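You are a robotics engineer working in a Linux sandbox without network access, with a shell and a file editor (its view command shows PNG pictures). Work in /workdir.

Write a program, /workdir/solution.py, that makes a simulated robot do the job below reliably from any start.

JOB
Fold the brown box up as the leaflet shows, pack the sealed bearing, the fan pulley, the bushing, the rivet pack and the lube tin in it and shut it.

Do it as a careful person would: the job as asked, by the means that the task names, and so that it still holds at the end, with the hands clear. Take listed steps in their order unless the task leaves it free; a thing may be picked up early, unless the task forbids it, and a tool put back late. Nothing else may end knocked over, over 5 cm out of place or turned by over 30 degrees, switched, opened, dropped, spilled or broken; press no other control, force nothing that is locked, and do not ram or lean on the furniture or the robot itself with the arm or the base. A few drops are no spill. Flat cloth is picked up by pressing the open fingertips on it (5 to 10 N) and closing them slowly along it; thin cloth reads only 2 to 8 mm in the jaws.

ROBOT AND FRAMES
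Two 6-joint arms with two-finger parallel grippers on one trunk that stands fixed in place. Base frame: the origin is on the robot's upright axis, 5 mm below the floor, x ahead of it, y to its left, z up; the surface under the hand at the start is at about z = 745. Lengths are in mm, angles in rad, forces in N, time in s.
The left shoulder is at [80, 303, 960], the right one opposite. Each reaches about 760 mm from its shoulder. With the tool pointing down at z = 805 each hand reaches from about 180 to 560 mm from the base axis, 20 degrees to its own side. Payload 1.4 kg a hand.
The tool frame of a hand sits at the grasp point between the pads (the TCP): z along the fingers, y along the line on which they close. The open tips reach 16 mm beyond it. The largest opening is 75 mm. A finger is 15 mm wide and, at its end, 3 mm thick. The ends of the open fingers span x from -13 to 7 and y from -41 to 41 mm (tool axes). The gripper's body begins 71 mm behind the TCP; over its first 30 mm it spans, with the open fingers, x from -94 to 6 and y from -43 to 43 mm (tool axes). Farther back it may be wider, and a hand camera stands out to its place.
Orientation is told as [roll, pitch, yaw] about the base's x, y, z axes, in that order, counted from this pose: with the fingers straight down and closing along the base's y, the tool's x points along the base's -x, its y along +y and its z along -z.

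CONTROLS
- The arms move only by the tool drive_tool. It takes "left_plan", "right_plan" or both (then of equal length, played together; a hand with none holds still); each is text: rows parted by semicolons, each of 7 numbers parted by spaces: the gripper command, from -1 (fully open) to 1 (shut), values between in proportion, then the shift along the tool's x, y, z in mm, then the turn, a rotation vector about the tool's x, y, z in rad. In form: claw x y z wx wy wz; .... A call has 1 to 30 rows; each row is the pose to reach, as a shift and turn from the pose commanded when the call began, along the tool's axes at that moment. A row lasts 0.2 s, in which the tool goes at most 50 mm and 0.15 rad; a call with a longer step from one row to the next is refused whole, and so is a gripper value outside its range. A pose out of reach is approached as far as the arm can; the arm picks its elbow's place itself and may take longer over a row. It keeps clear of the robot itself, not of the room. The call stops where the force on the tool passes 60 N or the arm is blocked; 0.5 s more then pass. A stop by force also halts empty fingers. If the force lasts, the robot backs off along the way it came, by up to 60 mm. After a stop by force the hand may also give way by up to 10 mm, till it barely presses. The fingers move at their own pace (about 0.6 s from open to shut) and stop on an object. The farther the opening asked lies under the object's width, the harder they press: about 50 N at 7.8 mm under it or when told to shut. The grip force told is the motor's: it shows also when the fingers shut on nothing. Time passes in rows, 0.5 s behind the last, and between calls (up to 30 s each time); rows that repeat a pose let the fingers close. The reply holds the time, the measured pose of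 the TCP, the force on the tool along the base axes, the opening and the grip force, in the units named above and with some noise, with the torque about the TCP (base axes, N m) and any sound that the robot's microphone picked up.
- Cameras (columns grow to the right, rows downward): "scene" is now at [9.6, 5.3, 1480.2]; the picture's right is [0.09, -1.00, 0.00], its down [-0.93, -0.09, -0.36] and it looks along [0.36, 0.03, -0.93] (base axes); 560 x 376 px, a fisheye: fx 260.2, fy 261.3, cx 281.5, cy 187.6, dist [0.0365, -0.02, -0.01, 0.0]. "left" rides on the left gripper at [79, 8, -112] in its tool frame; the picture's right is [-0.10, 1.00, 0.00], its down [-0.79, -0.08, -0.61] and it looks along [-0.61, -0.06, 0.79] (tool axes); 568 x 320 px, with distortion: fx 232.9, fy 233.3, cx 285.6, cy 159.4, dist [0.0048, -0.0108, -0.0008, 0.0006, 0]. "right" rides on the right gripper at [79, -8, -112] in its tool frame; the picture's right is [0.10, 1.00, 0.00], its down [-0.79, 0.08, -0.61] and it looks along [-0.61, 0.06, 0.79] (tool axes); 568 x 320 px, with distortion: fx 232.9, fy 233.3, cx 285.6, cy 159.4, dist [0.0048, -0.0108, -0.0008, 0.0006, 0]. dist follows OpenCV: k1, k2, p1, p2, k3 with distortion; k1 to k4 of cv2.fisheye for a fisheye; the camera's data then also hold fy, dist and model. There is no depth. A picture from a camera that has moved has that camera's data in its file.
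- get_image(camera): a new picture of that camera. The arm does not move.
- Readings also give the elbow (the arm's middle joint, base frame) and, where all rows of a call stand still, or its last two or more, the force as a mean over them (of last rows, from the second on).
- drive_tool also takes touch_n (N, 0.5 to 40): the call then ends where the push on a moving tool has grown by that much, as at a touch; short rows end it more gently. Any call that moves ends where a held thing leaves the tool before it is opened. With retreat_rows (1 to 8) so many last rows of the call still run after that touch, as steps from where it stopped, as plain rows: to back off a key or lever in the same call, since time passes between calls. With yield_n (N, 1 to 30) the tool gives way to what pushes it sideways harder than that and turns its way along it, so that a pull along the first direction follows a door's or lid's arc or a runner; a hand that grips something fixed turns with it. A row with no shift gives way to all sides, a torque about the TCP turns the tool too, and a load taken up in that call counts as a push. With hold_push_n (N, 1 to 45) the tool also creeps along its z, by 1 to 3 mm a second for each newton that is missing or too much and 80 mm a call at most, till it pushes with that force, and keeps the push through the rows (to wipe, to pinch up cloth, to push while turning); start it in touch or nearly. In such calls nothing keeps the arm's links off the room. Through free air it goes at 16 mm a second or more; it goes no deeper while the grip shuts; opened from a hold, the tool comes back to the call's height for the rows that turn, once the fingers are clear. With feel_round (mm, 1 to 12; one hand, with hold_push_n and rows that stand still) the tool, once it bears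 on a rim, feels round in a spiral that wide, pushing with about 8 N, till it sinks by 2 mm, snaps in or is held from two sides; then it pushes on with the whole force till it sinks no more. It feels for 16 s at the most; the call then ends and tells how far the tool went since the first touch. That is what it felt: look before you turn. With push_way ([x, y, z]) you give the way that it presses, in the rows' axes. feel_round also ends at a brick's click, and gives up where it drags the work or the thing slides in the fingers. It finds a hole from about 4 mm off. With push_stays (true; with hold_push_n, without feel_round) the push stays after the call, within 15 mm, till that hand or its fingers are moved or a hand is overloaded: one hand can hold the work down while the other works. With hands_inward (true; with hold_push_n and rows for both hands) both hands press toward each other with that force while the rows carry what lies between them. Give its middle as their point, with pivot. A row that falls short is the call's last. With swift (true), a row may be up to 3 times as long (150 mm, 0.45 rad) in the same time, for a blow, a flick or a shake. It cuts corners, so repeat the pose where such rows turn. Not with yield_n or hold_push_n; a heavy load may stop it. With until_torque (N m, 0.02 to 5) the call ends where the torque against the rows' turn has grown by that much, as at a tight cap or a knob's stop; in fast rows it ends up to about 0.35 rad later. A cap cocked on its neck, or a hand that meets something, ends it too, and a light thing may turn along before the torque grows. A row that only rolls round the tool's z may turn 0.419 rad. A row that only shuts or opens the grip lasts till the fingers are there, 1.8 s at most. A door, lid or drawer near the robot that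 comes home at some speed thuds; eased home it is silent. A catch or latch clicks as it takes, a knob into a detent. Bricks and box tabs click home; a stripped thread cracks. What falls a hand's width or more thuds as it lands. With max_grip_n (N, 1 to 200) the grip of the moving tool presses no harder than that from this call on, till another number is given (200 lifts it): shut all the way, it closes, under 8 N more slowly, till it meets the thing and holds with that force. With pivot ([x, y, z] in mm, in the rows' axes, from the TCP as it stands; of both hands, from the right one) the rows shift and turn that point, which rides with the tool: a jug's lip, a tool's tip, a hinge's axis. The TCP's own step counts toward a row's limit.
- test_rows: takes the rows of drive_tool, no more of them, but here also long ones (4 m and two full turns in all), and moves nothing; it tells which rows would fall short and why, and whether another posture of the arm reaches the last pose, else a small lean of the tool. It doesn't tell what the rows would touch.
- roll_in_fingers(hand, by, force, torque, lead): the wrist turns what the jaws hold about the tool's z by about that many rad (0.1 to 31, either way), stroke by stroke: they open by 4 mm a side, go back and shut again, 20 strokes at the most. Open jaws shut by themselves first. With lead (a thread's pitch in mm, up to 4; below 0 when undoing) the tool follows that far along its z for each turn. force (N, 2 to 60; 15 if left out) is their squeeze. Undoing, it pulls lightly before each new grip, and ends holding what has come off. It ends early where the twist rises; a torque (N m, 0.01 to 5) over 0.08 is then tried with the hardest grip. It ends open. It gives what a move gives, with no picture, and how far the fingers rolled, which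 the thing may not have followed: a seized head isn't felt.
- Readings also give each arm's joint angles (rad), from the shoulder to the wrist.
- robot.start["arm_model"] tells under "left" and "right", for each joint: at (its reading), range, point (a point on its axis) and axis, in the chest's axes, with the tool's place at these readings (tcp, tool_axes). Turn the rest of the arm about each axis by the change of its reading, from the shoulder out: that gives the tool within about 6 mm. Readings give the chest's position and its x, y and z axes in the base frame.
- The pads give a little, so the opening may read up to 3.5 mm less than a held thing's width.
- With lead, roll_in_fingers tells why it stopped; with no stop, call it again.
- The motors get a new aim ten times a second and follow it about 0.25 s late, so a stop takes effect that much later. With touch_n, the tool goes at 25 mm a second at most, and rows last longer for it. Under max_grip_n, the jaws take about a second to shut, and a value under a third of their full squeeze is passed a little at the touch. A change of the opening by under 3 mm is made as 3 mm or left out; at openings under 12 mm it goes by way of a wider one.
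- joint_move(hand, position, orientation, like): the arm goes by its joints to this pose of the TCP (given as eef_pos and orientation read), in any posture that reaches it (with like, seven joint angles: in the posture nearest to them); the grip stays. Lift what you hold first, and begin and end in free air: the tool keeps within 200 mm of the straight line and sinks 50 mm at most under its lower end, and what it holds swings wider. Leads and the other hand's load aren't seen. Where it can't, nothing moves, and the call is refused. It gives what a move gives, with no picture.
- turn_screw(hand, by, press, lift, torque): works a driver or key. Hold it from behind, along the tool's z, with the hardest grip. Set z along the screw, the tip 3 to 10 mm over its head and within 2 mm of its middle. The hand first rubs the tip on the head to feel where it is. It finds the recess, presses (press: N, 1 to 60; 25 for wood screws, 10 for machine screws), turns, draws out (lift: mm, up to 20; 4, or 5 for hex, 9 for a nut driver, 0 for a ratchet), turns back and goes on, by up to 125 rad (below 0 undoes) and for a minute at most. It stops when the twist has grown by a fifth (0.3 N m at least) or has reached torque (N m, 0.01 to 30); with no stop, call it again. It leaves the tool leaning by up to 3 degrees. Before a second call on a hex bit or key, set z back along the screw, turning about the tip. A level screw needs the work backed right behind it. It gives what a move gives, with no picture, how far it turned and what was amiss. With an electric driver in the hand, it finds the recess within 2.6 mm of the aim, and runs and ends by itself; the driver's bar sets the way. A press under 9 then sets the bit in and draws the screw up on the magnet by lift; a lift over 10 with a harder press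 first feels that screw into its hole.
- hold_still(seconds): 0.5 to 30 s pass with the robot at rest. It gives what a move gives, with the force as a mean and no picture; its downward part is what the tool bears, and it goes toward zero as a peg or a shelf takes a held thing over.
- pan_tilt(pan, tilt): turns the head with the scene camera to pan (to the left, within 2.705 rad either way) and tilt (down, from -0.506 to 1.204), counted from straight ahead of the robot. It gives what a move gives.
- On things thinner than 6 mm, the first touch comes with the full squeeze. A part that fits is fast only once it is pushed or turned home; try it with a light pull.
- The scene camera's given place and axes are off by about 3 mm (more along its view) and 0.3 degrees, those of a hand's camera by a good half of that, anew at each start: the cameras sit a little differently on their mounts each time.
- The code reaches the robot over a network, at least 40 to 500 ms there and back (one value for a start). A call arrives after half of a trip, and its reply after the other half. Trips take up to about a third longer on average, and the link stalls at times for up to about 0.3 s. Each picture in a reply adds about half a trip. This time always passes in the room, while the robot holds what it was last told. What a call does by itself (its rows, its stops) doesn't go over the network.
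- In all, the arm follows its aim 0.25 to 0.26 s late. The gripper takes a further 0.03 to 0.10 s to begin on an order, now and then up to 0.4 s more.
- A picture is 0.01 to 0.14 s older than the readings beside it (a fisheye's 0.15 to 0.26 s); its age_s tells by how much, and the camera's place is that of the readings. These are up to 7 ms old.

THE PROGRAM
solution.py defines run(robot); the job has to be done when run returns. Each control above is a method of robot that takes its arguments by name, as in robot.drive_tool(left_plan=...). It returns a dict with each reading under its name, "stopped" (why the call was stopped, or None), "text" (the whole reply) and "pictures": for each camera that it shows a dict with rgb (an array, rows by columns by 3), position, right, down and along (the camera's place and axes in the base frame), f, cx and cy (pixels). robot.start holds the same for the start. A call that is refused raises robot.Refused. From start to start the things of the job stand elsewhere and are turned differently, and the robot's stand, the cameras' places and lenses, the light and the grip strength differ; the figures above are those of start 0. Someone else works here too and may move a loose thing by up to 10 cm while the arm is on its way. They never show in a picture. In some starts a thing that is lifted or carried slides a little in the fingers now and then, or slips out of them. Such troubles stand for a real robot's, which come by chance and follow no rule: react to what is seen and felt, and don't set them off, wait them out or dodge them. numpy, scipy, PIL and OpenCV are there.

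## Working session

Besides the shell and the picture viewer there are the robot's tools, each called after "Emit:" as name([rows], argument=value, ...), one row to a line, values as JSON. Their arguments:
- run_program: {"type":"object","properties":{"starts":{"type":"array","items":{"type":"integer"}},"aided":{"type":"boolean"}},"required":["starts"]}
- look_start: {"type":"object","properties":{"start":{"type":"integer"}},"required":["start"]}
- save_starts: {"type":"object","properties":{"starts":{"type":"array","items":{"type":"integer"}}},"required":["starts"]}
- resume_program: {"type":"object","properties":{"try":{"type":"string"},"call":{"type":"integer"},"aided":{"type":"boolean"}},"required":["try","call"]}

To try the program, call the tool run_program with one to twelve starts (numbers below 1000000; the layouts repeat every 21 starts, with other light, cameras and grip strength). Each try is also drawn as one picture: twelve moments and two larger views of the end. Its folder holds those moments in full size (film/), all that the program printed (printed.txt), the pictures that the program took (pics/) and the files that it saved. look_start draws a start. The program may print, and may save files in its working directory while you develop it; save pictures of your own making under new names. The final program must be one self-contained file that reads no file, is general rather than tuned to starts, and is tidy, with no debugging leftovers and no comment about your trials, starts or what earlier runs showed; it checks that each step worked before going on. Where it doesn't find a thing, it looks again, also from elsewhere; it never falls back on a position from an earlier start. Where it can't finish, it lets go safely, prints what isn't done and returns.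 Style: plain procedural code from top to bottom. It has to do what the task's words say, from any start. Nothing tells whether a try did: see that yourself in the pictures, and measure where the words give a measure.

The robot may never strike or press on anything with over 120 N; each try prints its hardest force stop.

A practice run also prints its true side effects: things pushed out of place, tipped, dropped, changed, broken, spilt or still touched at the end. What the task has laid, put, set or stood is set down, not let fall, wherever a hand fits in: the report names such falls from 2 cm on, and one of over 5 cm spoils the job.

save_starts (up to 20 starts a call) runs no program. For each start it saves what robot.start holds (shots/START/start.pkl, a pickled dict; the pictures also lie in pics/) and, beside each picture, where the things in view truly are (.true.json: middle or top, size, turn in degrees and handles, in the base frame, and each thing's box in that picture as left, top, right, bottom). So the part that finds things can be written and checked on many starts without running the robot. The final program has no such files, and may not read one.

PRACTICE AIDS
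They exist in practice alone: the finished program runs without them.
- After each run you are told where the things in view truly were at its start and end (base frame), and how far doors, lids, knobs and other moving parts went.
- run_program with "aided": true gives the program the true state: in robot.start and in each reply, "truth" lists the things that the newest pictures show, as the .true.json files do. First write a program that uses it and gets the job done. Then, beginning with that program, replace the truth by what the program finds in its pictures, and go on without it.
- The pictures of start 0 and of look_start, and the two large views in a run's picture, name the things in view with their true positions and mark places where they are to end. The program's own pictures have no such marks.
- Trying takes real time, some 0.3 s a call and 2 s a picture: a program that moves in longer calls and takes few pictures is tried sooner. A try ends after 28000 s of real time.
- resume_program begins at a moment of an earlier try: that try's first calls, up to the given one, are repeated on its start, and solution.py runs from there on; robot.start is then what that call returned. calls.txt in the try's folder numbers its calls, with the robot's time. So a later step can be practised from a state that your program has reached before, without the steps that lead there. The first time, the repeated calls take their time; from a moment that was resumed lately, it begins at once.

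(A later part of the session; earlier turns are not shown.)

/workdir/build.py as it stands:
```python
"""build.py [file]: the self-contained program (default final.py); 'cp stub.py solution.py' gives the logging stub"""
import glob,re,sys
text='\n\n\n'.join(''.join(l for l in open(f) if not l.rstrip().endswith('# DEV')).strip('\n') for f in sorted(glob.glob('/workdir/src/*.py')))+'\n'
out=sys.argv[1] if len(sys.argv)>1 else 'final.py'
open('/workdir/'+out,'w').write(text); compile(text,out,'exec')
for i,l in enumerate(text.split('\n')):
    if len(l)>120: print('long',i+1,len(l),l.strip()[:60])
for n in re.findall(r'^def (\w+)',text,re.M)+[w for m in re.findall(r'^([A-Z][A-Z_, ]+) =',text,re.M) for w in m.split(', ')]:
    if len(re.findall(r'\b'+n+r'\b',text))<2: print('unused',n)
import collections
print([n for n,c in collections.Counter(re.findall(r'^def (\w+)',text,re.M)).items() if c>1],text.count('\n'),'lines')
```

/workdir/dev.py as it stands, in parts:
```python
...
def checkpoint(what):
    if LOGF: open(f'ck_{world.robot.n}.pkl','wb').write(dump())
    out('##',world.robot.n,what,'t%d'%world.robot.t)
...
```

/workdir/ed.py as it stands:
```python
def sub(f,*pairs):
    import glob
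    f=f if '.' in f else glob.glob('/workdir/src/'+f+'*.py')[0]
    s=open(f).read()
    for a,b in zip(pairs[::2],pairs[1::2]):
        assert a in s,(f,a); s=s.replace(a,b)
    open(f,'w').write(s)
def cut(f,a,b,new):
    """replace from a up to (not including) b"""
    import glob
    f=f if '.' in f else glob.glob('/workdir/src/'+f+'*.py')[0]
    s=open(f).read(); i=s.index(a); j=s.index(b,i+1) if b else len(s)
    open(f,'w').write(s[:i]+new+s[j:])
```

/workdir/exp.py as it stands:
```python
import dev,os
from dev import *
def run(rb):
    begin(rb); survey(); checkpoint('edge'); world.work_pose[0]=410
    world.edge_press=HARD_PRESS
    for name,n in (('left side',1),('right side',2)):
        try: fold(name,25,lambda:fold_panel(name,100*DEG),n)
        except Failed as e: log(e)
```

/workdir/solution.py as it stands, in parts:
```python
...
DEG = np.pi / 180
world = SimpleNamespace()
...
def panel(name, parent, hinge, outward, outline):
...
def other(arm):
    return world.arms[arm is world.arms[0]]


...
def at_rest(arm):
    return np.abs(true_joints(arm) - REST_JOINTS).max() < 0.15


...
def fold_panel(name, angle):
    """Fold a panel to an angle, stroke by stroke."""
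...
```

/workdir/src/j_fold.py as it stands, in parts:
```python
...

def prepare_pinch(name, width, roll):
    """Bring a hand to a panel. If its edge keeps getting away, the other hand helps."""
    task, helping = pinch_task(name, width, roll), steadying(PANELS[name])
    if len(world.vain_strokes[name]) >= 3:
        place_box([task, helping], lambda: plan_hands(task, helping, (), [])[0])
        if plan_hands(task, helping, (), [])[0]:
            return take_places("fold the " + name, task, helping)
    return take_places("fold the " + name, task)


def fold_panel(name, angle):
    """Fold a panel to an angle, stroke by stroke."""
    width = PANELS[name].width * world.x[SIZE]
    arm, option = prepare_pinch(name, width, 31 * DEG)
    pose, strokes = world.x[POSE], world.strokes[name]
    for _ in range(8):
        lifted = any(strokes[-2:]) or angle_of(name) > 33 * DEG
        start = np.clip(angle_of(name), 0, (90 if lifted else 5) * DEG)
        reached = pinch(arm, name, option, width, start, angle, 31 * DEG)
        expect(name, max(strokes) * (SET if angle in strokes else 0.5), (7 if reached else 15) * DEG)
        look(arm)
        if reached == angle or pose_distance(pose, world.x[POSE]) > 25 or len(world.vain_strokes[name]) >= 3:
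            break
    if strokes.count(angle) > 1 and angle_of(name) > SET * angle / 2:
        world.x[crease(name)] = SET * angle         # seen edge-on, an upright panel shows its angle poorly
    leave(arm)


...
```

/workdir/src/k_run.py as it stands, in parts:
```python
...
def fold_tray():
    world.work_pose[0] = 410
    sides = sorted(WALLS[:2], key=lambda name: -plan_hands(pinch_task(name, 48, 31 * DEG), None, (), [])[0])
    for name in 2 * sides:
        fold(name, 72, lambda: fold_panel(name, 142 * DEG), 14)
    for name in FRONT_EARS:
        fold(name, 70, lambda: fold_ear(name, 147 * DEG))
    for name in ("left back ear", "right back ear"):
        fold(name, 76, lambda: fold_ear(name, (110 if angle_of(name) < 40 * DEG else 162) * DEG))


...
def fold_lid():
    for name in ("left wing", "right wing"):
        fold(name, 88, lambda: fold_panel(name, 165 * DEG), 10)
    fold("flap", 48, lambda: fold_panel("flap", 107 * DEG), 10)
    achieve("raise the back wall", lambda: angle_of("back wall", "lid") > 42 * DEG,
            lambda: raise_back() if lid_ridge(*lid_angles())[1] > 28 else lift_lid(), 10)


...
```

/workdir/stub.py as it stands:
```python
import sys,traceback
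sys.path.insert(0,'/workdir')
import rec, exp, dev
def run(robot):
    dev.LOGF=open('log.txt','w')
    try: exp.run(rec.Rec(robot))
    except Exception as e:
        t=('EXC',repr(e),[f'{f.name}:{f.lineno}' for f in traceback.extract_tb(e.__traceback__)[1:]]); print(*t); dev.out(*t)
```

```bash
cd /workdir && cat > e2.py <<'E'
from ed import *
sub('j_fold','''> 25 or len(world.vain_strokes[name]) >= 3:''','''> 25 or needs_help(name) or not at_rest(other(arm)):''',
'''    if len(world.vain_strokes[name]) >= 3:
''','''    if needs_help(name):
''','''def prepare_pinch(name, width, roll):
    """Bring a hand to a panel. If its edge keeps getting away, the other hand helps."""
''','''def needs_help(name):
    """An edge that keeps getting away is tried three times with one hand, three times with both, and so on."""
    return len(world.vain_strokes[name]) % 6 >= 3


def prepare_pinch(name, width, roll):
''')
sub('k_run','fold_panel(name, 142 * DEG), 14)','fold_panel(name, 142 * DEG), 16)','fold_panel(name, 165 * DEG), 10)','fold_panel(name, 165 * DEG), 16)','fold_panel("flap", 107 * DEG), 10)','fold_panel("flap", 107 * DEG), 16)')
E
./py e2.py; cat > exp_full.py <<'E'
import dev,time
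from dev import *
_call,T0=dev.call,time.time()
def call2(*a,**k):
    if time.time()-T0>56*60: raise TimeoutError('dev cut-off')
    return _call(*a,**k)
dev.call=call2
def run(rb): dev.run(rb); checkpoint('end')
E
cp exp_full.py exp.py; python build.py /tmp/s.py; python -m pyflakes /tmp/s.py 2>&1 | head; diff /tmp/solution_121.py /tmp/s.py | grep -c '^>' ; cp stub.py solution.py
```

```text
python3.13: No module named pyflakes
0
Traceback (most recent call last):
  File "/workdir/build.py", line 5, in <module>
    open('/workdir/'+out,'w').write(text); compile(text,out,'exec')
    ~~~~^^^^^^^^^^^^^^^^^^^^^
FileNotFoundError: [Errno 2] No such file or directory: '/workdir//tmp/s.py'
diff: /tmp/s.py: No such file or directory
```

Emit:
run_program(starts=[213,214,220,230,216,218,219,221,222,223,224,225], aided=true)

```text
start 213: the program ran to its end; ended at 1063 s after 430 calls; force stops 0; side effects: none; picture: runs/125_start213/film.png
truly, at the start (base frame, mm): brown box middle [429.0, 8.0, 743.0], turned -15.0 degrees; sealed bearing middle [442.0, -344.0, 750.0], turned 105.0 degrees; brown box inside top [429.0, 10.0, 745.0], turned -15.0 degrees; fan pulley middle [350.0, -216.0, 753.0], turned 54.0 degrees; bushing middle [439.0, -233.0, 751.0], turned -102.0 degrees; rivet pack middle [650.0, 190.0, 753.0], turned 104.0 degrees; lube tin middle [411.0, 428.0, 751.0], turned -175.0 degrees; brown box left back ear middle [336.0, 151.0, 743.0], turned to 0.0 degrees (shut 90.0, open 0.0); brown box left side middle [307.0, 40.0, 743.0], turned to 0.0 degrees (shut 90.0, open 0.0); brown box left lid wing middle [375.0, 259.0, 743.0], turned to 0.0 degrees (shut 90.0, open 0.0); brown box back wall middle [458.0, 120.0, 743.0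], turned to 0.0 degrees (shut 90.0, open 0.0); brown box lid middle [486.0, 227.0, 743.0], turned to 0.0 degrees (shut 90.0, open 0.0); brown box left front ear middle [278.0, -74.0, 743.0], turned to 0.0 degrees (shut 90.0, open 0.0); brown box front wall middle [400.0, -104.0, 743.0], turned to -0.0 degrees (shut 90.0, open 0.0); brown box right back ear middle [579.0, 88.0, 743.0], turned to 0.0 degrees (shut 90.0, open 0.0); brown box wall top middle [393.0, -131.0, 743.0], turned to 0.0 degrees (shut 90.0, open 0.0)
truly, at the end (base frame, mm): brown box middle [475.0, -37.0, 743.0], turned -11.0 degrees; sealed bearing middle [442.0, -344.0, 750.0], turned 105.0 degrees; brown box inside top [475.0, -36.0, 745.0], turned -11.0 degrees; fan pulley middle [340.0, -236.0, 753.0], turned 62.0 degrees; bushing middle [437.0, -244.0, 751.0], turned -102.0 degrees; rivet pack middle [697.0, 181.0, 753.0], turned 81.0 degrees; lube tin middle [411.0, 428.0, 751.0], turned -175.0 degrees; brown box left front ear middle [330.0, -130.0, 743.0], turned to 0.1 degrees (shut 90.0, open 0.0); brown box left lid wing middle [404.0, 210.0, 743.0], turned to 0.1 degrees (shut 90.0, open 0.0); brown box inner wall middle [444.0, -204.0, 744.0], turned to 0.0 degrees (shut 90.0, open 0.0); brown box wall top middle [449.0, -178.0, 743.0], turned to 0.0 degrees (shut 90.0, open 0.0); brown box left back ear middle [373.0, 99.0, 743.0], turned to 0.1 degrees (shut 90.0, open 0.0); brown box front wall middle [454.0, -151.0, 743.0], turned to 0.2 degrees (shut 90.0, open 0.0); brown box left side middle [352.0, -14.0, 743.0], turned to 0.1 degrees (shut 90.0, open 0.0); brown box lid flap middle [537.0, 289.0, 743.0], turned to 0.0 degrees (shut 90.0, open 0.0); brown box lid middle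 [517.0, 185.0, 743.0], turned to 0.0 degrees (shut 90.0, open 0.0)
truly, parts that move: brown box left back ear turns from 90 (shut) to 0 (open) degrees: 0 at the start, 0 to 0.1 on the way, 0.1 at the end; brown box left side turns from 90 (shut) to 0 (open) degrees: 0 at the start, 0 to 9.3 on the way, 0.1 at the end; brown box left lid wing turns from 90 (shut) to 0 (open) degrees: 0 at the start, 0 to 0.1 on the way, 0.1 at the end; brown box back wall turns from 90 (shut) to 0 (open) degrees: 0 at the start, 0 to 0.1 on the way, -0 at the end; brown box lid turns from 90 (shut) to 0 (open) degrees: 0 at the start, -0.1 to 0.1 on the way, 0 at the end; brown box left front ear turns from 90 (shut) to 0 (open) degrees: 0 at the start, 0 to 0.1 on the way, 0.1 at the end; brown box front wall turns from 90 (shut) to 0 (open) degrees: -0 at the start, -0 to 0.2 on the way, 0.2 at the end; brown box right back ear turns from 90 (shut) to 0 (open) degrees: 0 at the start, 0 to 0.1 on the way, 0.1 at the end
Stopped, could not fold the left side. Not done: folding the sides and ears, folding the front wall, folding the back wall and lid, packing the parts, shutting the box.

start 214: the program ran to its end; ended at 2468 s after 1019 calls; force stops 0; side effects: none; picture: runs/125_start214/film.png
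truly, at the start (base frame, mm): brown box middle [460.0, -89.0, 745.0], turned 140.0 degrees; sealed bearing middle [485.0, -551.0, 752.0], turned -164.0 degrees; brown box inside top [459.0, -90.0, 746.0], turned 140.0 degrees; fan pulley middle [478.0, -659.0, 755.0], turned 87.0 degrees; bushing middle [379.0, -568.0, 752.0], turned 168.0 degrees; rivet pack middle [430.0, 173.0, 754.0], turned -62.0 degrees; lube tin middle [714.0, 34.0, 753.0], turned 6.0 degrees; brown box right side middle [364.0, -9.0, 745.0], turned to 0.0 degrees (shut 90.0, open 0.0); brown box right back ear middle [290.0, -97.0, 745.0], turned to 0.0 degrees (shut 90.0, open 0.0); brown box lid flap middle [248.0, -344.0, 745.0], turned to 0.0 degrees (shut 90.0, open 0.0); brown box lid middle [316.0, -263.0, 745.0], turned to -0.0 degrees (shut 90.0, open 0.0); brown box left lid wing middle [402.0, -339.0, 745.0], turned to 0.0 degrees (shut 90.0, open 0.0); brown box right front ear middle [439.0, 82.0, 745.0], turned to -0.0 degrees (shut 90.0, open 0.0); brown box right lid wing middle [225.0, -191.0, 745.0], turned to 0.0 degrees (shut 90.0, open 0.0); brown box back wall middle [386.0, -178.0, 745.0], turned to -0.0 degrees (shut 90.0, open 0.0); brown box left back ear middle [483.0, -258.0, 745.0], turned to 0.0 degrees (shut 90.0, open 0.0)
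truly, at the end (base frame, mm): brown box middle [452.0, 146.0, 745.0], turned -168.0 degrees; fan pulley middle [400.0, 152.0, 757.0], turned 167.0 degrees; brown box wall top middle [433.0, 232.0, 794.0], turned to 79.0 degrees (shut 90.0, open 0.0); brown box lid flap middle [435.0, 224.0, 791.0], turned to 90.4 degrees (shut 90.0, open 0.0); brown box right lid wing middle [360.0, 123.0, 784.0], turned to 97.5 degrees (shut 90.0, open 0.0); brown box front wall middle [432.0, 236.0, 769.0], turned to 89.5 degrees (shut 90.0, open 0.0); brown box right side middle [353.0, 124.0, 769.0], turned to 89.5 degrees (shut 90.0, open 0.0); brown box inner wall middle [434.0, 229.0, 771.0], turned to 100.0 degrees (shut 90.0, open 0.0); brown box lid middle [454.0, 138.0, 802.0], turned to 87.1 degrees (shut 90.0, open 0.0); brown box right back ear middle [398.0, 44.0, 769.0], turned to 89.4 degrees (shut 90.0, open 0.0); brown box back wall middle [472.0, 55.0, 769.0], turned to 86.9 degrees (shut 90.0, open 0.0)
truly, parts that move: brown box right side turns from 90 (shut) to 0 (open) degrees: 0 at the start, 0 to 146 on the way, 89.5 at the end; brown box right back ear turns from 90 (shut) to 0 (open) degrees: 0 at the start, -27.5 to 150.5 on the way, 89.4 at the end; brown box lid flap turns from 90 (shut) to 0 (open) degrees: 0 at the start, 0 to 111.7 on the way, 90.4 at the end; brown box lid turns from 90 (shut) to 0 (open) degrees: -0 at the start, -0.5 to 91.7 on the way, 87.1 at the end; brown box left lid wing turns from 90 (shut) to 0 (open) degrees: 0 at the start, 0 to 164.8 on the way, 97.6 at the end; brown box right front ear turns from 90 (shut) to 0 (open) degrees: -0 at the start, -27.5 to 135.6 on the way, 89.6 at the end; brown box right lid wing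 turns from 90 (shut) to 0 (open) degrees: 0 at the start, 0 to 164 on the way, 97.5 at the end; brown box back wall turns from 90 (shut) to 0 (open) degrees: -0 at the start, -0.2 to 90.5 on the way, 86.9 at the end

start 220: the program ran to its end; ended at 2081 s after 887 calls; force stops 0; side effects: none; picture: runs/125_start220/film.png
truly, at the start (base frame, mm): brown box middle [435.0, -360.0, 749.0], turned -17.0 degrees; sealed bearing middle [453.0, -648.0, 755.0], turned 94.0 degrees; brown box inside top [436.0, -358.0, 751.0], turned -17.0 degrees; fan pulley middle [166.0, -566.0, 759.0], turned 131.0 degrees; bushing middle [131.0, -488.0, 756.0], turned -67.0 degrees; rivet pack middle [706.0, -101.0, 758.0], turned 49.0 degrees; lube tin middle [604.0, 75.0, 758.0], turned 180.0 degrees; brown box left front ear middle [281.0, -435.0, 749.0], turned to -0.0 degrees (shut 90.0, open 0.0); brown box inner wall middle [385.0, -522.0, 749.0], turned to 0.0 degrees (shut 90.0, open 0.0); brown box wall top middle [393.0, -497.0, 749.0], turned to -0.0 degrees (shut 90.0, open 0.0); brown box front wall middle [401.0, -470.0, 749.0], turned to -0.0 degrees (shut 90.0, open 0.0); brown box left side middle [315.0, -322.0, 749.0], turned to 0.0 degrees (shut 90.0, open 0.0); brown box right front ear middle [520.0, -509.0, 749.0], turned to -0.0 degrees (shut 90.0, open 0.0)
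truly, at the end (base frame, mm): brown box middle [435.0, -206.0, 749.0], turned 0.0 degrees; brown box left side middle [334.0, -205.0, 773.0], turned to 89.4 degrees (shut 90.0, open 0.0); brown box left lid wing middle [341.0, -202.0, 775.0], turned to 98.0 degrees (shut 90.0, open 0.0); brown box wall top middle [435.0, -294.0, 798.0], turned to 80.7 degrees (shut 90.0, open 0.0); brown box inner wall middle [435.0, -290.0, 775.0], turned to 98.4 degrees (shut 90.0, open 0.0); brown box front wall middle [435.0, -298.0, 773.0], turned to 89.5 degrees (shut 90.0, open 0.0); brown box lid flap middle [435.0, -287.0, 771.0], turned to 87.2 degrees (shut 90.0, open 0.0); brown box lid middle [435.0, -200.0, 794.0], turned to 92.9 degrees (shut 90.0, open 0.0); brown box back wall middle [436.0, -114.0, 773.0], turned to 89.3 degrees (shut 90.0, open 0.0); brown box right side middle [536.0, -206.0, 773.0], turned to 91.4 degrees (shut 90.0, open 0.0)
truly, parts that move: brown box left front ear turns from 90 (shut) to 0 (open) degrees: -0 at the start, -2.5 to 135.9 on the way, 89.6 at the end; brown box inner wall turns from 90 (shut) to 0 (open) degrees: 0 at the start, -0.3 to 123.4 on the way, 98.4 at the end; brown box wall top turns from 90 (shut) to 0 (open) degrees: -0 at the start, -0 to 82 on the way, 80.7 at the end; brown box front wall turns from 90 (shut) to 0 (open) degrees: -0 at the start, -0.1 to 91.7 on the way, 89.5 at the end; brown box left side turns from 90 (shut) to 0 (open) degrees: 0 at the start, 0 to 141.9 on the way, 89.4 at the end; brown box right front ear turns from 90 (shut) to 0 (open) degrees: -0 at the start, -12.7 to 138.7 on the way, 89.6 at the end; brown box left back ear turns from 90 (shut) to 0 (open) degrees: 0 at the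 start, -16.3 to 153.6 on the way, 89.5 at the end; brown box back wall turns from 90 (shut) to 0 (open) degrees: -0 at the start, -0.7 to 90.6 on the way, 89.3 at the end
pack the bushing: a move was cut short: stopped in row 15 (right hand): the held thing left the tool; the commanded pose is now the measured one

start 230: the program ran to its end; ended at 1843 s after 842 calls; force stops 0; side effects: none; picture: runs/125_start230/film.png
truly, at the start (base frame, mm): brown box middle [446.0, -77.0, 733.0], turned -16.0 degrees; sealed bearing middle [590.0, -348.0, 739.0], turned 0.0 degrees; brown box inside top [447.0, -75.0, 734.0], turned -16.0 degrees; fan pulley middle [488.0, -402.0, 741.0], turned 29.0 degrees; bushing middle [575.0, -461.0, 739.0], turned 166.0 degrees; rivet pack middle [637.0, 283.0, 742.0], turned -73.0 degrees; lube tin middle [743.0, 182.0, 741.0], turned -9.0 degrees; brown box left lid wing middle [397.0, 175.0, 733.0], turned to 0.0 degrees (shut 90.0, open 0.0); brown box inner wall middle [400.0, -240.0, 733.0], turned to 0.0 degrees (shut 90.0, open 0.0); brown box lid flap middle [537.0, 243.0, 733.0], turned to 0.0 degrees (shut 90.0, open 0.0); brown box wall top middle [407.0, -215.0, 733.0], turned to -0.0 degrees (shut 90.0, open 0.0); brown box left front ear middle [293.0, -156.0, 733.0], turned to -0.0 degrees (shut 90.0, open 0.0); brown box front wall middle [414.0, -188.0, 733.0], turned to -0.0 degrees (shut 90.0, open 0.0); brown box lid middle [508.0, 141.0, 733.0], turned to 0.0 degrees (shut 90.0, open 0.0); brown box left back ear middle [357.0, 68.0, 733.0], turned to 0.0 degrees (shut 90.0, open 0.0)
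truly, at the end (base frame, mm): brown box middle [419.0, -124.0, 733.0], turned -21.0 degrees; brown box wall top middle [387.0, -207.0, 781.0], turned to 79.8 degrees (shut 90.0, open 0.0); brown box front wall middle [386.0, -210.0, 757.0], turned to 89.5 degrees (shut 90.0, open 0.0); brown box lid flap middle [390.0, -199.0, 764.0], turned to 87.9 degrees (shut 90.0, open 0.0); brown box inner wall middle [389.0, -204.0, 758.0], turned to 99.2 degrees (shut 90.0, open 0.0); brown box left lid wing middle [331.0, -87.0, 764.0], turned to 95.5 degrees (shut 90.0, open 0.0); brown box left side middle [324.0, -88.0, 757.0], turned to 91.1 degrees (shut 90.0, open 0.0); brown box lid middle [421.0, -118.0, 782.0], turned to 91.6 degrees (shut 90.0, open 0.0); brown box right side middle [514.0, -161.0, 757.0], turned to 89.5 degrees (shut 90.0, open 0.0); brown box left back ear middle [381.0, -16.0, 756.0], turned to 90.5 degrees (shut 90.0, open 0.0); brown box back wall middle [452.0, -38.0, 757.0], turned to 87.4 degrees (shut 90.0, open 0.0)
truly, parts that move: brown box left lid wing turns from 90 (shut) to 0 (open) degrees: 0 at the start, 0 to 160.7 on the way, 95.5 at the end; brown box inner wall turns from 90 (shut) to 0 (open) degrees: 0 at the start, -0.4 to 121.6 on the way, 99.2 at the end; brown box lid flap turns from 90 (shut) to 0 (open) degrees: 0 at the start, 0 to 119.7 on the way, 87.9 at the end; brown box wall top turns from 90 (shut) to 0 (open) degrees: -0 at the start, -0.1 to 81.5 on the way, 79.8 at the end; brown box left front ear turns from 90 (shut) to 0 (open) degrees: -0 at the start, -12.5 to 139.7 on the way, 89.6 at the end; brown box front wall turns from 90 (shut) to 0 (open) degrees: -0 at the start, -0.3 to 91.8 on the way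, 89.5 at the end; brown box lid turns from 90 (shut) to 0 (open) degrees: 0 at the start, -0.6 to 91.7 on the way, 91.6 at the end; brown box left back ear turns from 90 (shut) to 0 (open) degrees: 0 at the start, -12.5 to 155.1 on the way, 90.5 at the end
pack the bushing: a move was cut short: stopped in row 13 (right hand): the held thing left the tool; the commanded pose is now the measured one

start 216: the program ran to its end; ended at 2065 s after 875 calls; force stops 0; side effects: none; picture: runs/125_start216/film.png
truly, at the start (base frame, mm): brown box middle [477.0, 45.0, 733.0], turned -24.0 degrees; sealed bearing middle [610.0, -186.0, 740.0], turned -79.0 degrees; brown box inside top [478.0, 46.0, 734.0], turned -24.0 degrees; fan pulley middle [392.0, -250.0, 742.0], turned 65.0 degrees; bushing middle [447.0, -372.0, 740.0], turned 111.0 degrees; rivet pack middle [353.0, 332.0, 743.0], turned 172.0 degrees; lube tin middle [381.0, 547.0, 742.0], turned 67.0 degrees; brown box inner wall middle [407.0, -110.0, 733.0], turned to 0.0 degrees (shut 90.0, open 0.0); brown box wall top middle [418.0, -86.0, 733.0], turned to -0.0 degrees (shut 90.0, open 0.0); brown box front wall middle [430.0, -61.0, 733.0], turned to -0.0 degrees (shut 90.0, open 0.0); brown box left side middle [363.0, 97.0, 733.0], turned to 0.0 degrees (shut 90.0, open 0.0); brown box left front ear middle [314.0, -10.0, 733.0], turned to -0.0 degrees (shut 90.0, open 0.0); brown box left back ear middle [410.0, 202.0, 733.0], turned to 0.0 degrees (shut 90.0, open 0.0); brown box right front ear middle [543.0, -114.0, 733.0], turned to -0.0 degrees (shut 90.0, open 0.0); brown box back wall middle [525.0, 150.0, 733.0], turned to -0.0 degrees (shut 90.0, open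 0.0); brown box left lid wing middle [466.0, 302.0, 733.0], turned to 0.0 degrees (shut 90.0, open 0.0)
truly, at the end (base frame, mm): brown box wall top middle [389.0, -211.0, 782.0], turned to 79.2 degrees (shut 90.0, open 0.0); brown box front wall middle [388.0, -214.0, 757.0], turned to 89.5 degrees (shut 90.0, open 0.0); brown box inner wall middle [391.0, -207.0, 759.0], turned to 99.8 degrees (shut 90.0, open 0.0); brown box left side middle [324.0, -93.0, 757.0], turned to 89.9 degrees (shut 90.0, open 0.0); brown box left lid wing middle [332.0, -91.0, 760.0], turned to 96.2 degrees (shut 90.0, open 0.0); brown box lid middle [422.0, -121.0, 779.0], turned to 94.0 degrees (shut 90.0, open 0.0); brown box left back ear middle [380.0, -19.0, 757.0], turned to 89.6 degrees (shut 90.0, open 0.0); brown box right side middle [515.0, -163.0, 757.0], turned to 90.2 degrees (shut 90.0, open 0.0); brown box back wall middle [452.0, -41.0, 757.0], turned to 87.5 degrees (shut 90.0, open 0.0)
truly, parts that move: brown box inner wall turns from 90 (shut) to 0 (open) degrees: 0 at the start, 0 to 123.2 on the way, 99.8 at the end; brown box wall top turns from 90 (shut) to 0 (open) degrees: -0 at the start, -0.1 to 81.1 on the way, 79.2 at the end; brown box front wall turns from 90 (shut) to 0 (open) degrees: -0 at the start, -0.4 to 90.6 on the way, 89.5 at the end; brown box left side turns from 90 (shut) to 0 (open) degrees: 0 at the start, 0 to 145.4 on the way, 89.9 at the end; brown box left front ear turns from 90 (shut) to 0 (open) degrees: -0 at the start, -25.9 to 141.1 on the way, 89.6 at the end; brown box left back ear turns from 90 (shut) to 0 (open) degrees: 0 at the start, -25.8 to 152.5 on the way, 89.6 at the end; brown box right front ear turns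 from 90 (shut) to 0 (open) degrees: -0 at the start, -8.5 to 143.5 on the way, 89.6 at the end; brown box back wall turns from 90 (shut) to 0 (open) degrees: -0 at the start, -1.1 to 90.5 on the way, 87.5 at the end
pack the rivet pack: a move was cut short: stopped in row 7 (left hand): the held thing left the tool; the commanded pose is now the measured one

start 218: the program ran to its end; ended at 1953 s after 936 calls; force stops 0; side effects: none; picture: runs/125_start218/film.png
truly, at the start (base frame, mm): brown box middle [485.0, -149.0, 738.0], turned -8.0 degrees; sealed bearing middle [476.0, -514.0, 744.0], turned -104.0 degrees; brown box inside top [485.0, -147.0, 740.0], turned -8.0 degrees; fan pulley middle [318.0, -463.0, 748.0], turned 104.0 degrees; bushing middle [304.0, -377.0, 746.0], turned -2.0 degrees; rivet pack middle [443.0, 282.0, 746.0], turned -147.0 degrees; lube tin middle [337.0, 239.0, 747.0], turned 17.0 degrees; brown box left front ear middle [343.0, -246.0, 738.0], turned to -0.0 degrees (shut 90.0, open 0.0); brown box inner wall middle [460.0, -317.0, 738.0], turned to 0.0 degrees (shut 90.0, open 0.0); brown box wall top middle [464.0, -290.0, 738.0], turned to 0.0 degrees (shut 90.0, open 0.0); brown box left back ear middle [377.0, -16.0, 738.0], turned to 0.0 degrees (shut 90.0, open 0.0); brown box front wall middle [468.0, -263.0, 738.0], turned to -0.0 degrees (shut 90.0, open 0.0); brown box left lid wing middle [404.0, 95.0, 738.0], turned to 0.0 degrees (shut 90.0, open 0.0); brown box left side middle [360.0, -130.0, 738.0], turned to 0.0 degrees (shut 90.0, open 0.0); brown box back wall middle [501.0, -34.0, 738.0], turned to -0.0 degrees (shut 90.0, open 0.0); brown box right front ear middle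 [592.0, -283.0, 738.0], turned to -0.0 degrees (shut 90.0, open 0.0)
truly, at the end (base frame, mm): brown box inside top [426.0, -110.0, 739.0], turned -22.0 degrees; brown box wall top middle [391.0, -194.0, 786.0], turned to 84.6 degrees (shut 90.0, open 0.0); brown box front wall middle [390.0, -197.0, 762.0], turned to 89.4 degrees (shut 90.0, open 0.0); brown box inner wall middle [393.0, -190.0, 763.0], turned to 94.5 degrees (shut 90.0, open 0.0); brown box left side middle [331.0, -73.0, 762.0], turned to 89.9 degrees (shut 90.0, open 0.0); brown box left lid wing middle [340.0, -72.0, 764.0], turned to 100.8 degrees (shut 90.0, open 0.0); brown box lid middle [427.0, -106.0, 783.0], turned to 94.2 degrees (shut 90.0, open 0.0); brown box right side middle [519.0, -150.0, 762.0], turned to 89.5 degrees (shut 90.0, open 0.0); brown box left back ear middle [389.0, -3.0, 762.0], turned to 92.8 degrees (shut 90.0, open 0.0); brown box back wall middle [460.0, -26.0, 762.0], turned to 87.9 degrees (shut 90.0, open 0.0)
truly, parts that move: brown box left front ear turns from 90 (shut) to 0 (open) degrees: -0 at the start, -6.1 to 140.5 on the way, 89.6 at the end; brown box inner wall turns from 90 (shut) to 0 (open) degrees: 0 at the start, -0.5 to 124.8 on the way, 94.5 at the end; brown box wall top turns from 90 (shut) to 0 (open) degrees: 0 at the start, -0.9 to 86.7 on the way, 84.6 at the end; brown box left back ear turns from 90 (shut) to 0 (open) degrees: 0 at the start, -6.1 to 158.6 on the way, 92.8 at the end; brown box front wall turns from 90 (shut) to 0 (open) degrees: -0 at the start, -1.4 to 90.6 on the way, 89.4 at the end; brown box left lid wing turns from 90 (shut) to 0 (open) degrees: 0 at the start, 0 to 169.3 on the way, 100.8 at the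 end; brown box left side turns from 90 (shut) to 0 (open) degrees: 0 at the start, 0 to 137.5 on the way, 89.9 at the end; brown box back wall turns from 90 (shut) to 0 (open) degrees: -0 at the start, -0.6 to 90.6 on the way, 87.9 at the end
pack the bushing: the bushing is not where it was seen

start 219: the program ran to its end; ended at 1981 s after 876 calls; force stops 0; side effects: none; picture: runs/125_start219/film.png
truly, at the start (base frame, mm): brown box middle [502.0, 87.0, 748.0], turned 45.0 degrees; sealed bearing middle [503.0, -233.0, 754.0], turned -28.0 degrees; brown box inside top [501.0, 88.0, 750.0], turned 45.0 degrees; fan pulley middle [640.0, -154.0, 758.0], turned -83.0 degrees; bushing middle [702.0, -66.0, 756.0], turned 120.0 degrees; rivet pack middle [473.0, 408.0, 757.0], turned 7.0 degrees; lube tin middle [591.0, 513.0, 757.0], turned -16.0 degrees; brown box lid middle [343.0, 248.0, 748.0], turned to -0.0 degrees (shut 90.0, open 0.0); brown box left lid wing middle [258.0, 169.0, 748.0], turned to 0.0 degrees (shut 90.0, open 0.0); brown box back wall middle [421.0, 170.0, 748.0], turned to -0.0 degrees (shut 90.0, open 0.0); brown box lid flap middle [268.0, 324.0, 748.0], turned to 0.0 degrees (shut 90.0, open 0.0); brown box left back ear middle [332.0, 81.0, 748.0], turned to 0.0 degrees (shut 90.0, open 0.0); brown box right lid wing middle [423.0, 332.0, 748.0], turned to 0.0 degrees (shut 90.0, open 0.0); brown box right back ear middle [510.0, 257.0, 748.0], turned to 0.0 degrees (shut 90.0, open 0.0); brown box left side middle [413.0, -1.0, 748.0], turned to 0.0 degrees (shut 90.0, open 0.0); brown box right side middle [591.0, 176.0, 748.0], turned to 0.0 degrees (shut 90.0, open 0.0)
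truly, at the end (base frame, mm): brown box wall top middle [430.0, -159.0, 797.0], turned to 82.7 degrees (shut 90.0, open 0.0); brown box front wall middle [430.0, -163.0, 773.0], turned to 89.4 degrees (shut 90.0, open 0.0); brown box inner wall middle [431.0, -156.0, 774.0], turned to 96.3 degrees (shut 90.0, open 0.0); brown box left side middle [346.0, -54.0, 773.0], turned to 90.1 degrees (shut 90.0, open 0.0); brown box left lid wing middle [353.0, -52.0, 775.0], turned to 98.0 degrees (shut 90.0, open 0.0); brown box lid middle [447.0, -66.0, 793.0], turned to 93.9 degrees (shut 90.0, open 0.0); brown box left back ear middle [388.0, 28.0, 772.0], turned to 89.5 degrees (shut 90.0, open 0.0); brown box back wall middle [462.0, 19.0, 773.0], turned to 88.3 degrees (shut 90.0, open 0.0)
truly, parts that move: brown box lid turns from 90 (shut) to 0 (open) degrees: -0 at the start, -0.8 to 93.9 on the way, 93.9 at the end; brown box left lid wing turns from 90 (shut) to 0 (open) degrees: 0 at the start, 0 to 165 on the way, 98 at the end; brown box back wall turns from 90 (shut) to 0 (open) degrees: -0 at the start, -0.8 to 90.6 on the way, 88.3 at the end; brown box lid flap turns from 90 (shut) to 0 (open) degrees: 0 at the start, 0 to 116.4 on the way, 86 at the end; brown box left back ear turns from 90 (shut) to 0 (open) degrees: 0 at the start, -11.4 to 152.5 on the way, 89.5 at the end; brown box right lid wing turns from 90 (shut) to 0 (open) degrees: 0 at the start, 0 to 163.3 on the way, 97.1 at the end; brown box right back ear turns from 90 (shut) to 0 (open) degrees: 0 at the start, -11.3 to 158.1 on the way, 89.5 at the end; brown box left side turns from 90 (shut) to 0 (open) degrees: 0 at the start, 0 to 140 on the way, 90.1 at the end
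pack the rivet pack: the rivet pack has moved

start 221: the program ran to its end; ended at 2107 s after 939 calls; force stops 1, the hardest at 60 N; side effects: none; picture: runs/125_start221/film.png
truly, at the start (base frame, mm): brown box middle [486.0, 2.0, 733.0], turned -29.0 degrees; sealed bearing middle [430.0, -250.0, 740.0], turned 78.0 degrees; brown box inside top [486.0, 4.0, 734.0], turned -29.0 degrees; fan pulley middle [700.0, -197.0, 742.0], turned -52.0 degrees; bushing middle [605.0, -289.0, 741.0], turned -5.0 degrees; rivet pack middle [562.0, 475.0, 741.0], turned 5.0 degrees; lube tin middle [412.0, 323.0, 742.0], turned 74.0 degrees; brown box left side middle [376.0, 64.0, 733.0], turned to 0.0 degrees (shut 90.0, open 0.0); brown box left back ear middle [433.0, 164.0, 733.0], turned to 0.0 degrees (shut 90.0, open 0.0); brown box left front ear middle [319.0, -39.0, 733.0], turned to -0.0 degrees (shut 90.0, open 0.0); brown box back wall middle [542.0, 103.0, 733.0], turned to -0.0 degrees (shut 90.0, open 0.0); brown box left lid wing middle [497.0, 259.0, 733.0], turned to 0.0 degrees (shut 90.0, open 0.0); brown box front wall middle [429.0, -99.0, 733.0], turned to -0.0 degrees (shut 90.0, open 0.0); brown box wall top middle [416.0, -122.0, 733.0], turned to -0.0 degrees (shut 90.0, open 0.0); brown box inner wall middle [402.0, -146.0, 733.0], turned to 0.0 degrees (shut 90.0, open 0.0); brown box lid middle [596.0, 200.0, 733.0], turned to 0.0 degrees (shut 90.0, open 0.0)
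truly, at the end (base frame, mm): brown box wall top middle [421.0, -187.0, 782.0], turned to 79.3 degrees (shut 90.0, open 0.0); brown box front wall middle [420.0, -190.0, 757.0], turned to 89.5 degrees (shut 90.0, open 0.0); brown box inner wall middle [423.0, -183.0, 759.0], turned to 99.7 degrees (shut 90.0, open 0.0); brown box left side middle [361.0, -67.0, 757.0], turned to 90.5 degrees (shut 90.0, open 0.0); brown box left lid wing middle [368.0, -67.0, 762.0], turned to 96.6 degrees (shut 90.0, open 0.0); brown box lid middle [457.0, -99.0, 780.0], turned to 91.6 degrees (shut 90.0, open 0.0); brown box right side middle [549.0, -143.0, 757.0], turned to 89.2 degrees (shut 90.0, open 0.0)
truly, parts that move: brown box left side turns from 90 (shut) to 0 (open) degrees: 0 at the start, 0 to 144.8 on the way, 90.5 at the end; brown box left back ear turns from 90 (shut) to 0 (open) degrees: 0 at the start, -24.2 to 148.9 on the way, 89.5 at the end; brown box left front ear turns from 90 (shut) to 0 (open) degrees: -0 at the start, -24.2 to 140.8 on the way, 89.6 at the end; brown box back wall turns from 90 (shut) to 0 (open) degrees: -0 at the start, -1.1 to 90.6 on the way, 88.9 at the end; brown box left lid wing turns from 90 (shut) to 0 (open) degrees: 0 at the start, 0 to 162.7 on the way, 96.6 at the end; brown box front wall turns from 90 (shut) to 0 (open) degrees: -0 at the start, -0.5 to 90.8 on the way, 89.5 at the end; brown box wall top turns from 90 (shut) to 0 (open) degrees: -0 at the start, -1.9 to 80.5 on the way, 79.3 at the end; brown box inner wall turns from 90 (shut) to 0 (open) degrees: 0 at the start, -0.3 to 124.3 on the way, 99.7 at the end
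fold the right side: a move was cut short: stopped in row 7 (right hand): the force on the tool passed its limit at 60 N (the readings are from after the stop); the commanded pose is now the measured one

start 222: the program ran to its end; ended at 2069 s after 885 calls; force stops 0; side effects: none; picture: runs/125_start222/film.png
truly, at the start (base frame, mm): brown box middle [493.0, -16.0, 743.0], turned -3.0 degrees; sealed bearing middle [505.0, -449.0, 749.0], turned 55.0 degrees; brown box inside top [494.0, -14.0, 744.0], turned -3.0 degrees; fan pulley middle [439.0, -295.0, 751.0], turned -106.0 degrees; bushing middle [341.0, -214.0, 750.0], turned -82.0 degrees; rivet pack middle [702.0, 296.0, 752.0], turned -25.0 degrees; lube tin middle [451.0, 383.0, 751.0], turned 164.0 degrees; brown box lid flap middle [512.0, 316.0, 743.0], turned to 0.0 degrees (shut 90.0, open 0.0); brown box left lid wing middle [391.0, 220.0, 743.0], turned to 0.0 degrees (shut 90.0, open 0.0); brown box lid middle [506.0, 210.0, 743.0], turned to 0.0 degrees (shut 90.0, open 0.0); brown box inner wall middle [484.0, -185.0, 743.0], turned to 0.0 degrees (shut 90.0, open 0.0); brown box left back ear middle [375.0, 106.0, 743.0], turned to 0.0 degrees (shut 90.0, open 0.0)
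truly, at the end (base frame, mm): brown box wall top middle [383.0, -183.0, 791.0], turned to 87.0 degrees (shut 90.0, open 0.0); brown box front wall middle [381.0, -186.0, 767.0], turned to 89.4 degrees (shut 90.0, open 0.0); brown box inner wall middle [384.0, -179.0, 767.0], turned to 92.1 degrees (shut 90.0, open 0.0); brown box left side middle [323.0, -62.0, 767.0], turned to 91.1 degrees (shut 90.0, open 0.0); brown box left lid wing middle [330.0, -61.0, 769.0], turned to 96.7 degrees (shut 90.0, open 0.0); brown box lid middle [419.0, -94.0, 787.0], turned to 94.6 degrees (shut 90.0, open 0.0); brown box right side middle [510.0, -139.0, 767.0], turned to 90.6 degrees (shut 90.0, open 0.0); brown box left back ear middle [381.0, 9.0, 766.0], turned to 89.6 degrees (shut 90.0, open 0.0); brown box back wall middle [452.0, -15.0, 767.0], turned to 87.6 degrees (shut 90.0, open 0.0)
truly, parts that move: brown box lid flap turns from 90 (shut) to 0 (open) degrees: 0 at the start, 0 to 106 on the way, 85.1 at the end; brown box left lid wing turns from 90 (shut) to 0 (open) degrees: 0 at the start, 0 to 162.9 on the way, 96.7 at the end; brown box lid turns from 90 (shut) to 0 (open) degrees: 0 at the start, -0.5 to 94.6 on the way, 94.6 at the end; brown box inner wall turns from 90 (shut) to 0 (open) degrees: 0 at the start, -0.4 to 122.1 on the way, 92.1 at the end; brown box left back ear turns from 90 (shut) to 0 (open) degrees: 0 at the start, -27.9 to 155.3 on the way, 89.6 at the end; brown box left side turns from 90 (shut) to 0 (open) degrees: 0 at the start, 0 to 146.6 on the way, 91.1 at the end; brown box back wall turns from 90 (shut) to 0 (open) degrees: -0 at the start, -1 to 90.6 on the way, 87.6 at the end; brown box left front ear turns from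 90 (shut) to 0 (open) degrees: -0 at the start, -27.9 to 134.2 on the way, 89.6 at the end

start 223: the program ran to its end; ended at 2276 s after 1081 calls; force stops 0; side effects: none; picture: runs/125_start223/film.png
truly, at the start (base frame, mm): brown box middle [424.0, 81.0, 747.0], turned 13.0 degrees; sealed bearing middle [429.0, -274.0, 754.0], turned 116.0 degrees; brown box inside top [424.0, 82.0, 749.0], turned 13.0 degrees; fan pulley middle [691.0, -50.0, 756.0], turned -35.0 degrees; bushing middle [345.0, -177.0, 755.0], turned 152.0 degrees; rivet pack middle [336.0, 585.0, 757.0], turned 56.0 degrees; lube tin middle [485.0, 499.0, 756.0], turned 153.0 degrees; brown box left front ear middle [328.0, -61.0, 747.0], turned to -0.0 degrees (shut 90.0, open 0.0); brown box left side middle [302.0, 53.0, 747.0], turned to 0.0 degrees (shut 90.0, open 0.0); brown box back wall middle [399.0, 194.0, 747.0], turned to -0.0 degrees (shut 90.0, open 0.0); brown box left back ear middle [276.0, 165.0, 747.0], turned to 0.0 degrees (shut 90.0, open 0.0); brown box lid middle [374.0, 301.0, 747.0], turned to 0.0 degrees (shut 90.0, open 0.0); brown box left lid wing middle [261.0, 279.0, 747.0], turned to 0.0 degrees (shut 90.0, open 0.0); brown box front wall middle [450.0, -32.0, 747.0], turned to -0.0 degrees (shut 90.0, open 0.0); brown box wall top middle [456.0, -59.0, 747.0], turned to -0.0 degrees (shut 90.0, open 0.0); brown box inner wall middle [462.0, -85.0, 747.0], turned to 0.0 degrees (shut 90.0, open 0.0)
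truly, at the end (base frame, mm): brown box wall top middle [398.0, -224.0, 796.0], turned to 79.0 degrees (shut 90.0, open 0.0); brown box front wall middle [397.0, -227.0, 771.0], turned to 89.5 degrees (shut 90.0, open 0.0); brown box inner wall middle [399.0, -220.0, 773.0], turned to 99.9 degrees (shut 90.0, open 0.0); brown box left side middle [331.0, -107.0, 771.0], turned to 90.4 degrees (shut 90.0, open 0.0); brown box left lid wing middle [339.0, -105.0, 774.0], turned to 96.9 degrees (shut 90.0, open 0.0); brown box lid middle [429.0, -134.0, 793.0], turned to 93.8 degrees (shut 90.0, open 0.0); brown box left back ear middle [385.0, -32.0, 771.0], turned to 89.4 degrees (shut 90.0, open 0.0); brown box right side middle [523.0, -173.0, 771.0], turned to 89.6 degrees (shut 90.0, open 0.0); brown box back wall middle [457.0, -53.0, 771.0], turned to 87.5 degrees (shut 90.0, open 0.0)
truly, parts that move: brown box left front ear turns from 90 (shut) to 0 (open) degrees: -0 at the start, -10.8 to 137.1 on the way, 89.6 at the end; brown box left side turns from 90 (shut) to 0 (open) degrees: 0 at the start, 0 to 139.7 on the way, 90.4 at the end; brown box back wall turns from 90 (shut) to 0 (open) degrees: -0 at the start, -1.1 to 90.5 on the way, 87.5 at the end; brown box left back ear turns from 90 (shut) to 0 (open) degrees: 0 at the start, 0 to 152.1 on the way, 89.4 at the end; brown box lid turns from 90 (shut) to 0 (open) degrees: 0 at the start, -0.6 to 93.8 on the way, 93.8 at the end; brown box left lid wing turns from 90 (shut) to 0 (open) degrees: 0 at the start, 0 to 163.1 on the way, 96.9 at the end; brown box front wall turns from 90 (shut) to 0 (open) degrees: -0 at the start, -1.3 to 90.8 on the way, 89.5 at the end; brown box wall top turns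 from 90 (shut) to 0 (open) degrees: -0 at the start, -2.7 to 80.6 on the way, 79 at the end
pack the lube tin: the jaws did not get the lube tin
pack the lube tin: the lube tin has moved

start 224: the program ran to its end; ended at 1943 s after 949 calls; force stops 0; side effects: none; picture: runs/125_start224/film.png
truly, at the start (base frame, mm): brown box middle [414.0, -57.0, 746.0], turned -10.0 degrees; sealed bearing middle [583.0, -299.0, 753.0], turned 73.0 degrees; brown box inside top [414.0, -56.0, 748.0], turned -10.0 degrees; fan pulley middle [381.0, -401.0, 757.0], turned 43.0 degrees; bushing middle [356.0, -303.0, 753.0], turned 131.0 degrees; rivet pack middle [449.0, 434.0, 756.0], turned -156.0 degrees; lube tin middle [623.0, 288.0, 756.0], turned 139.0 degrees; brown box left lid wing middle [341.0, 189.0, 746.0], turned to 0.0 degrees (shut 90.0, open 0.0); brown box lid flap middle [473.0, 270.0, 746.0], turned to 0.0 degrees (shut 90.0, open 0.0); brown box inner wall middle [384.0, -225.0, 746.0], turned to 0.0 degrees (shut 90.0, open 0.0); brown box lid middle [454.0, 165.0, 746.0], turned to 0.0 degrees (shut 90.0, open 0.0); brown box wall top middle [388.0, -198.0, 746.0], turned to -0.0 degrees (shut 90.0, open 0.0); brown box left front ear middle [269.0, -151.0, 746.0], turned to -0.0 degrees (shut 90.0, open 0.0); brown box left back ear middle [311.0, 78.0, 746.0], turned to 0.0 degrees (shut 90.0, open 0.0); brown box front wall middle [393.0, -171.0, 746.0], turned to -0.0 degrees (shut 90.0, open 0.0)
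truly, at the end (base frame, mm): brown box wall top middle [389.0, -202.0, 795.0], turned to 86.8 degrees (shut 90.0, open 0.0); brown box front wall middle [388.0, -205.0, 771.0], turned to 89.4 degrees (shut 90.0, open 0.0); brown box inner wall middle [390.0, -199.0, 771.0], turned to 92.3 degrees (shut 90.0, open 0.0); brown box left side middle [324.0, -84.0, 771.0], turned to 89.6 degrees (shut 90.0, open 0.0); brown box left lid wing middle [332.0, -83.0, 772.0], turned to 96.4 degrees (shut 90.0, open 0.0); brown box lid middle [422.0, -113.0, 791.0], turned to 94.1 degrees (shut 90.0, open 0.0); brown box left back ear middle [380.0, -10.0, 771.0], turned to 89.4 degrees (shut 90.0, open 0.0); brown box right side middle [514.0, -154.0, 771.0], turned to 91.2 degrees (shut 90.0, open 0.0); brown box back wall middle [452.0, -33.0, 771.0], turned to 88.1 degrees (shut 90.0, open 0.0)
truly, parts that move: brown box left lid wing turns from 90 (shut) to 0 (open) degrees: 0 at the start, -0.2 to 162.8 on the way, 96.4 at the end; brown box lid flap turns from 90 (shut) to 0 (open) degrees: 0 at the start, 0 to 114.8 on the way, 85.7 at the end; brown box inner wall turns from 90 (shut) to 0 (open) degrees: 0 at the start, -0.1 to 122.9 on the way, 92.3 at the end; brown box lid turns from 90 (shut) to 0 (open) degrees: 0 at the start, -0.7 to 94.1 on the way, 94.1 at the end; brown box wall top turns from 90 (shut) to 0 (open) degrees: -0 at the start, -0.2 to 89.1 on the way, 86.8 at the end; brown box left front ear turns from 90 (shut) to 0 (open) degrees: -0 at the start, -0 to 135.1 on the way, 89.6 at the end; brown box left back ear turns from 90 (shut) to 0 (open) degrees: 0 at the start, -13.8 to 153.6 on the way, 89.4 at the end; brown box front wall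 turns from 90 (shut) to 0 (open) degrees: -0 at the start, -0.1 to 90.6 on the way, 89.4 at the end

start 225: the program ran to its end; ended at 1939 s after 848 calls; force stops 0; side effects: none; picture: runs/125_start225/film.png
truly, at the start (base frame, mm): brown box middle [367.0, -94.0, 750.0], turned 7.0 degrees; sealed bearing middle [460.0, -346.0, 756.0], turned -154.0 degrees; brown box inside top [366.0, -92.0, 751.0], turned 7.0 degrees; fan pulley middle [272.0, -416.0, 760.0], turned -136.0 degrees; bushing middle [373.0, -340.0, 757.0], turned -68.0 degrees; rivet pack middle [647.0, 275.0, 759.0], turned 47.0 degrees; lube tin middle [457.0, 294.0, 758.0], turned 128.0 degrees; brown box lid flap middle [327.0, 236.0, 750.0], turned to 0.0 degrees (shut 90.0, open 0.0); brown box left front ear middle [256.0, -225.0, 750.0], turned to -0.0 degrees (shut 90.0, open 0.0); brown box wall top middle [383.0, -236.0, 750.0], turned to -0.0 degrees (shut 90.0, open 0.0); brown box front wall middle [380.0, -209.0, 750.0], turned to -0.0 degrees (shut 90.0, open 0.0); brown box inner wall middle [386.0, -263.0, 750.0], turned to 0.0 degrees (shut 90.0, open 0.0); brown box left side middle [242.0, -109.0, 750.0], turned to 0.0 degrees (shut 90.0, open 0.0); brown box right front ear middle [505.0, -196.0, 750.0], turned to -0.0 degrees (shut 90.0, open 0.0); brown box lid middle [340.0, 131.0, 750.0], turned to 0.0 degrees (shut 90.0, open 0.0); brown box left lid wing middle [225.0, 120.0, 750.0], turned to 0.0 degrees (shut 90.0, open 0.0)
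truly, at the end (base frame, mm): brown box wall top middle [362.0, -215.0, 798.0], turned to 78.3 degrees (shut 90.0, open 0.0); brown box front wall middle [361.0, -219.0, 774.0], turned to 89.5 degrees (shut 90.0, open 0.0); brown box inner wall middle [363.0, -212.0, 775.0], turned to 100.6 degrees (shut 90.0, open 0.0); brown box left side middle [296.0, -98.0, 774.0], turned to 89.4 degrees (shut 90.0, open 0.0); brown box left lid wing middle [304.0, -97.0, 776.0], turned to 98.6 degrees (shut 90.0, open 0.0); brown box lid middle [394.0, -126.0, 795.0], turned to 93.2 degrees (shut 90.0, open 0.0); brown box right side middle [487.0, -166.0, 774.0], turned to 91.6 degrees (shut 90.0, open 0.0); brown box left back ear middle [351.0, -24.0, 774.0], turned to 89.5 degrees (shut 90.0, open 0.0); brown box back wall middle [423.0, -45.0, 774.0], turned to 88.5 degrees (shut 90.0, open 0.0)
truly, parts that move: brown box lid flap turns from 90 (shut) to 0 (open) degrees: 0 at the start, 0 to 112.4 on the way, 86.8 at the end; brown box left front ear turns from 90 (shut) to 0 (open) degrees: -0 at the start, -11.2 to 138.1 on the way, 89.6 at the end; brown box wall top turns from 90 (shut) to 0 (open) degrees: -0 at the start, -0.3 to 80 on the way, 78.3 at the end; brown box front wall turns from 90 (shut) to 0 (open) degrees: -0 at the start, -2.9 to 93.3 on the way, 89.5 at the end; brown box inner wall turns from 90 (shut) to 0 (open) degrees: 0 at the start, -0.4 to 122.4 on the way, 100.6 at the end; brown box left side turns from 90 (shut) to 0 (open) degrees: 0 at the start, 0 to 139.9 on the way, 89.4 at the end; brown box right front ear turns from 90 (shut) to 0 (open) degrees: -0 at the start, -2.1 to 143.4 on the way, 89.6 at the end; brown box lid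 turns from 90 (shut) to 0 (open) degrees: 0 at the start, -0.6 to 93.2 on the way, 93.2 at the end
```

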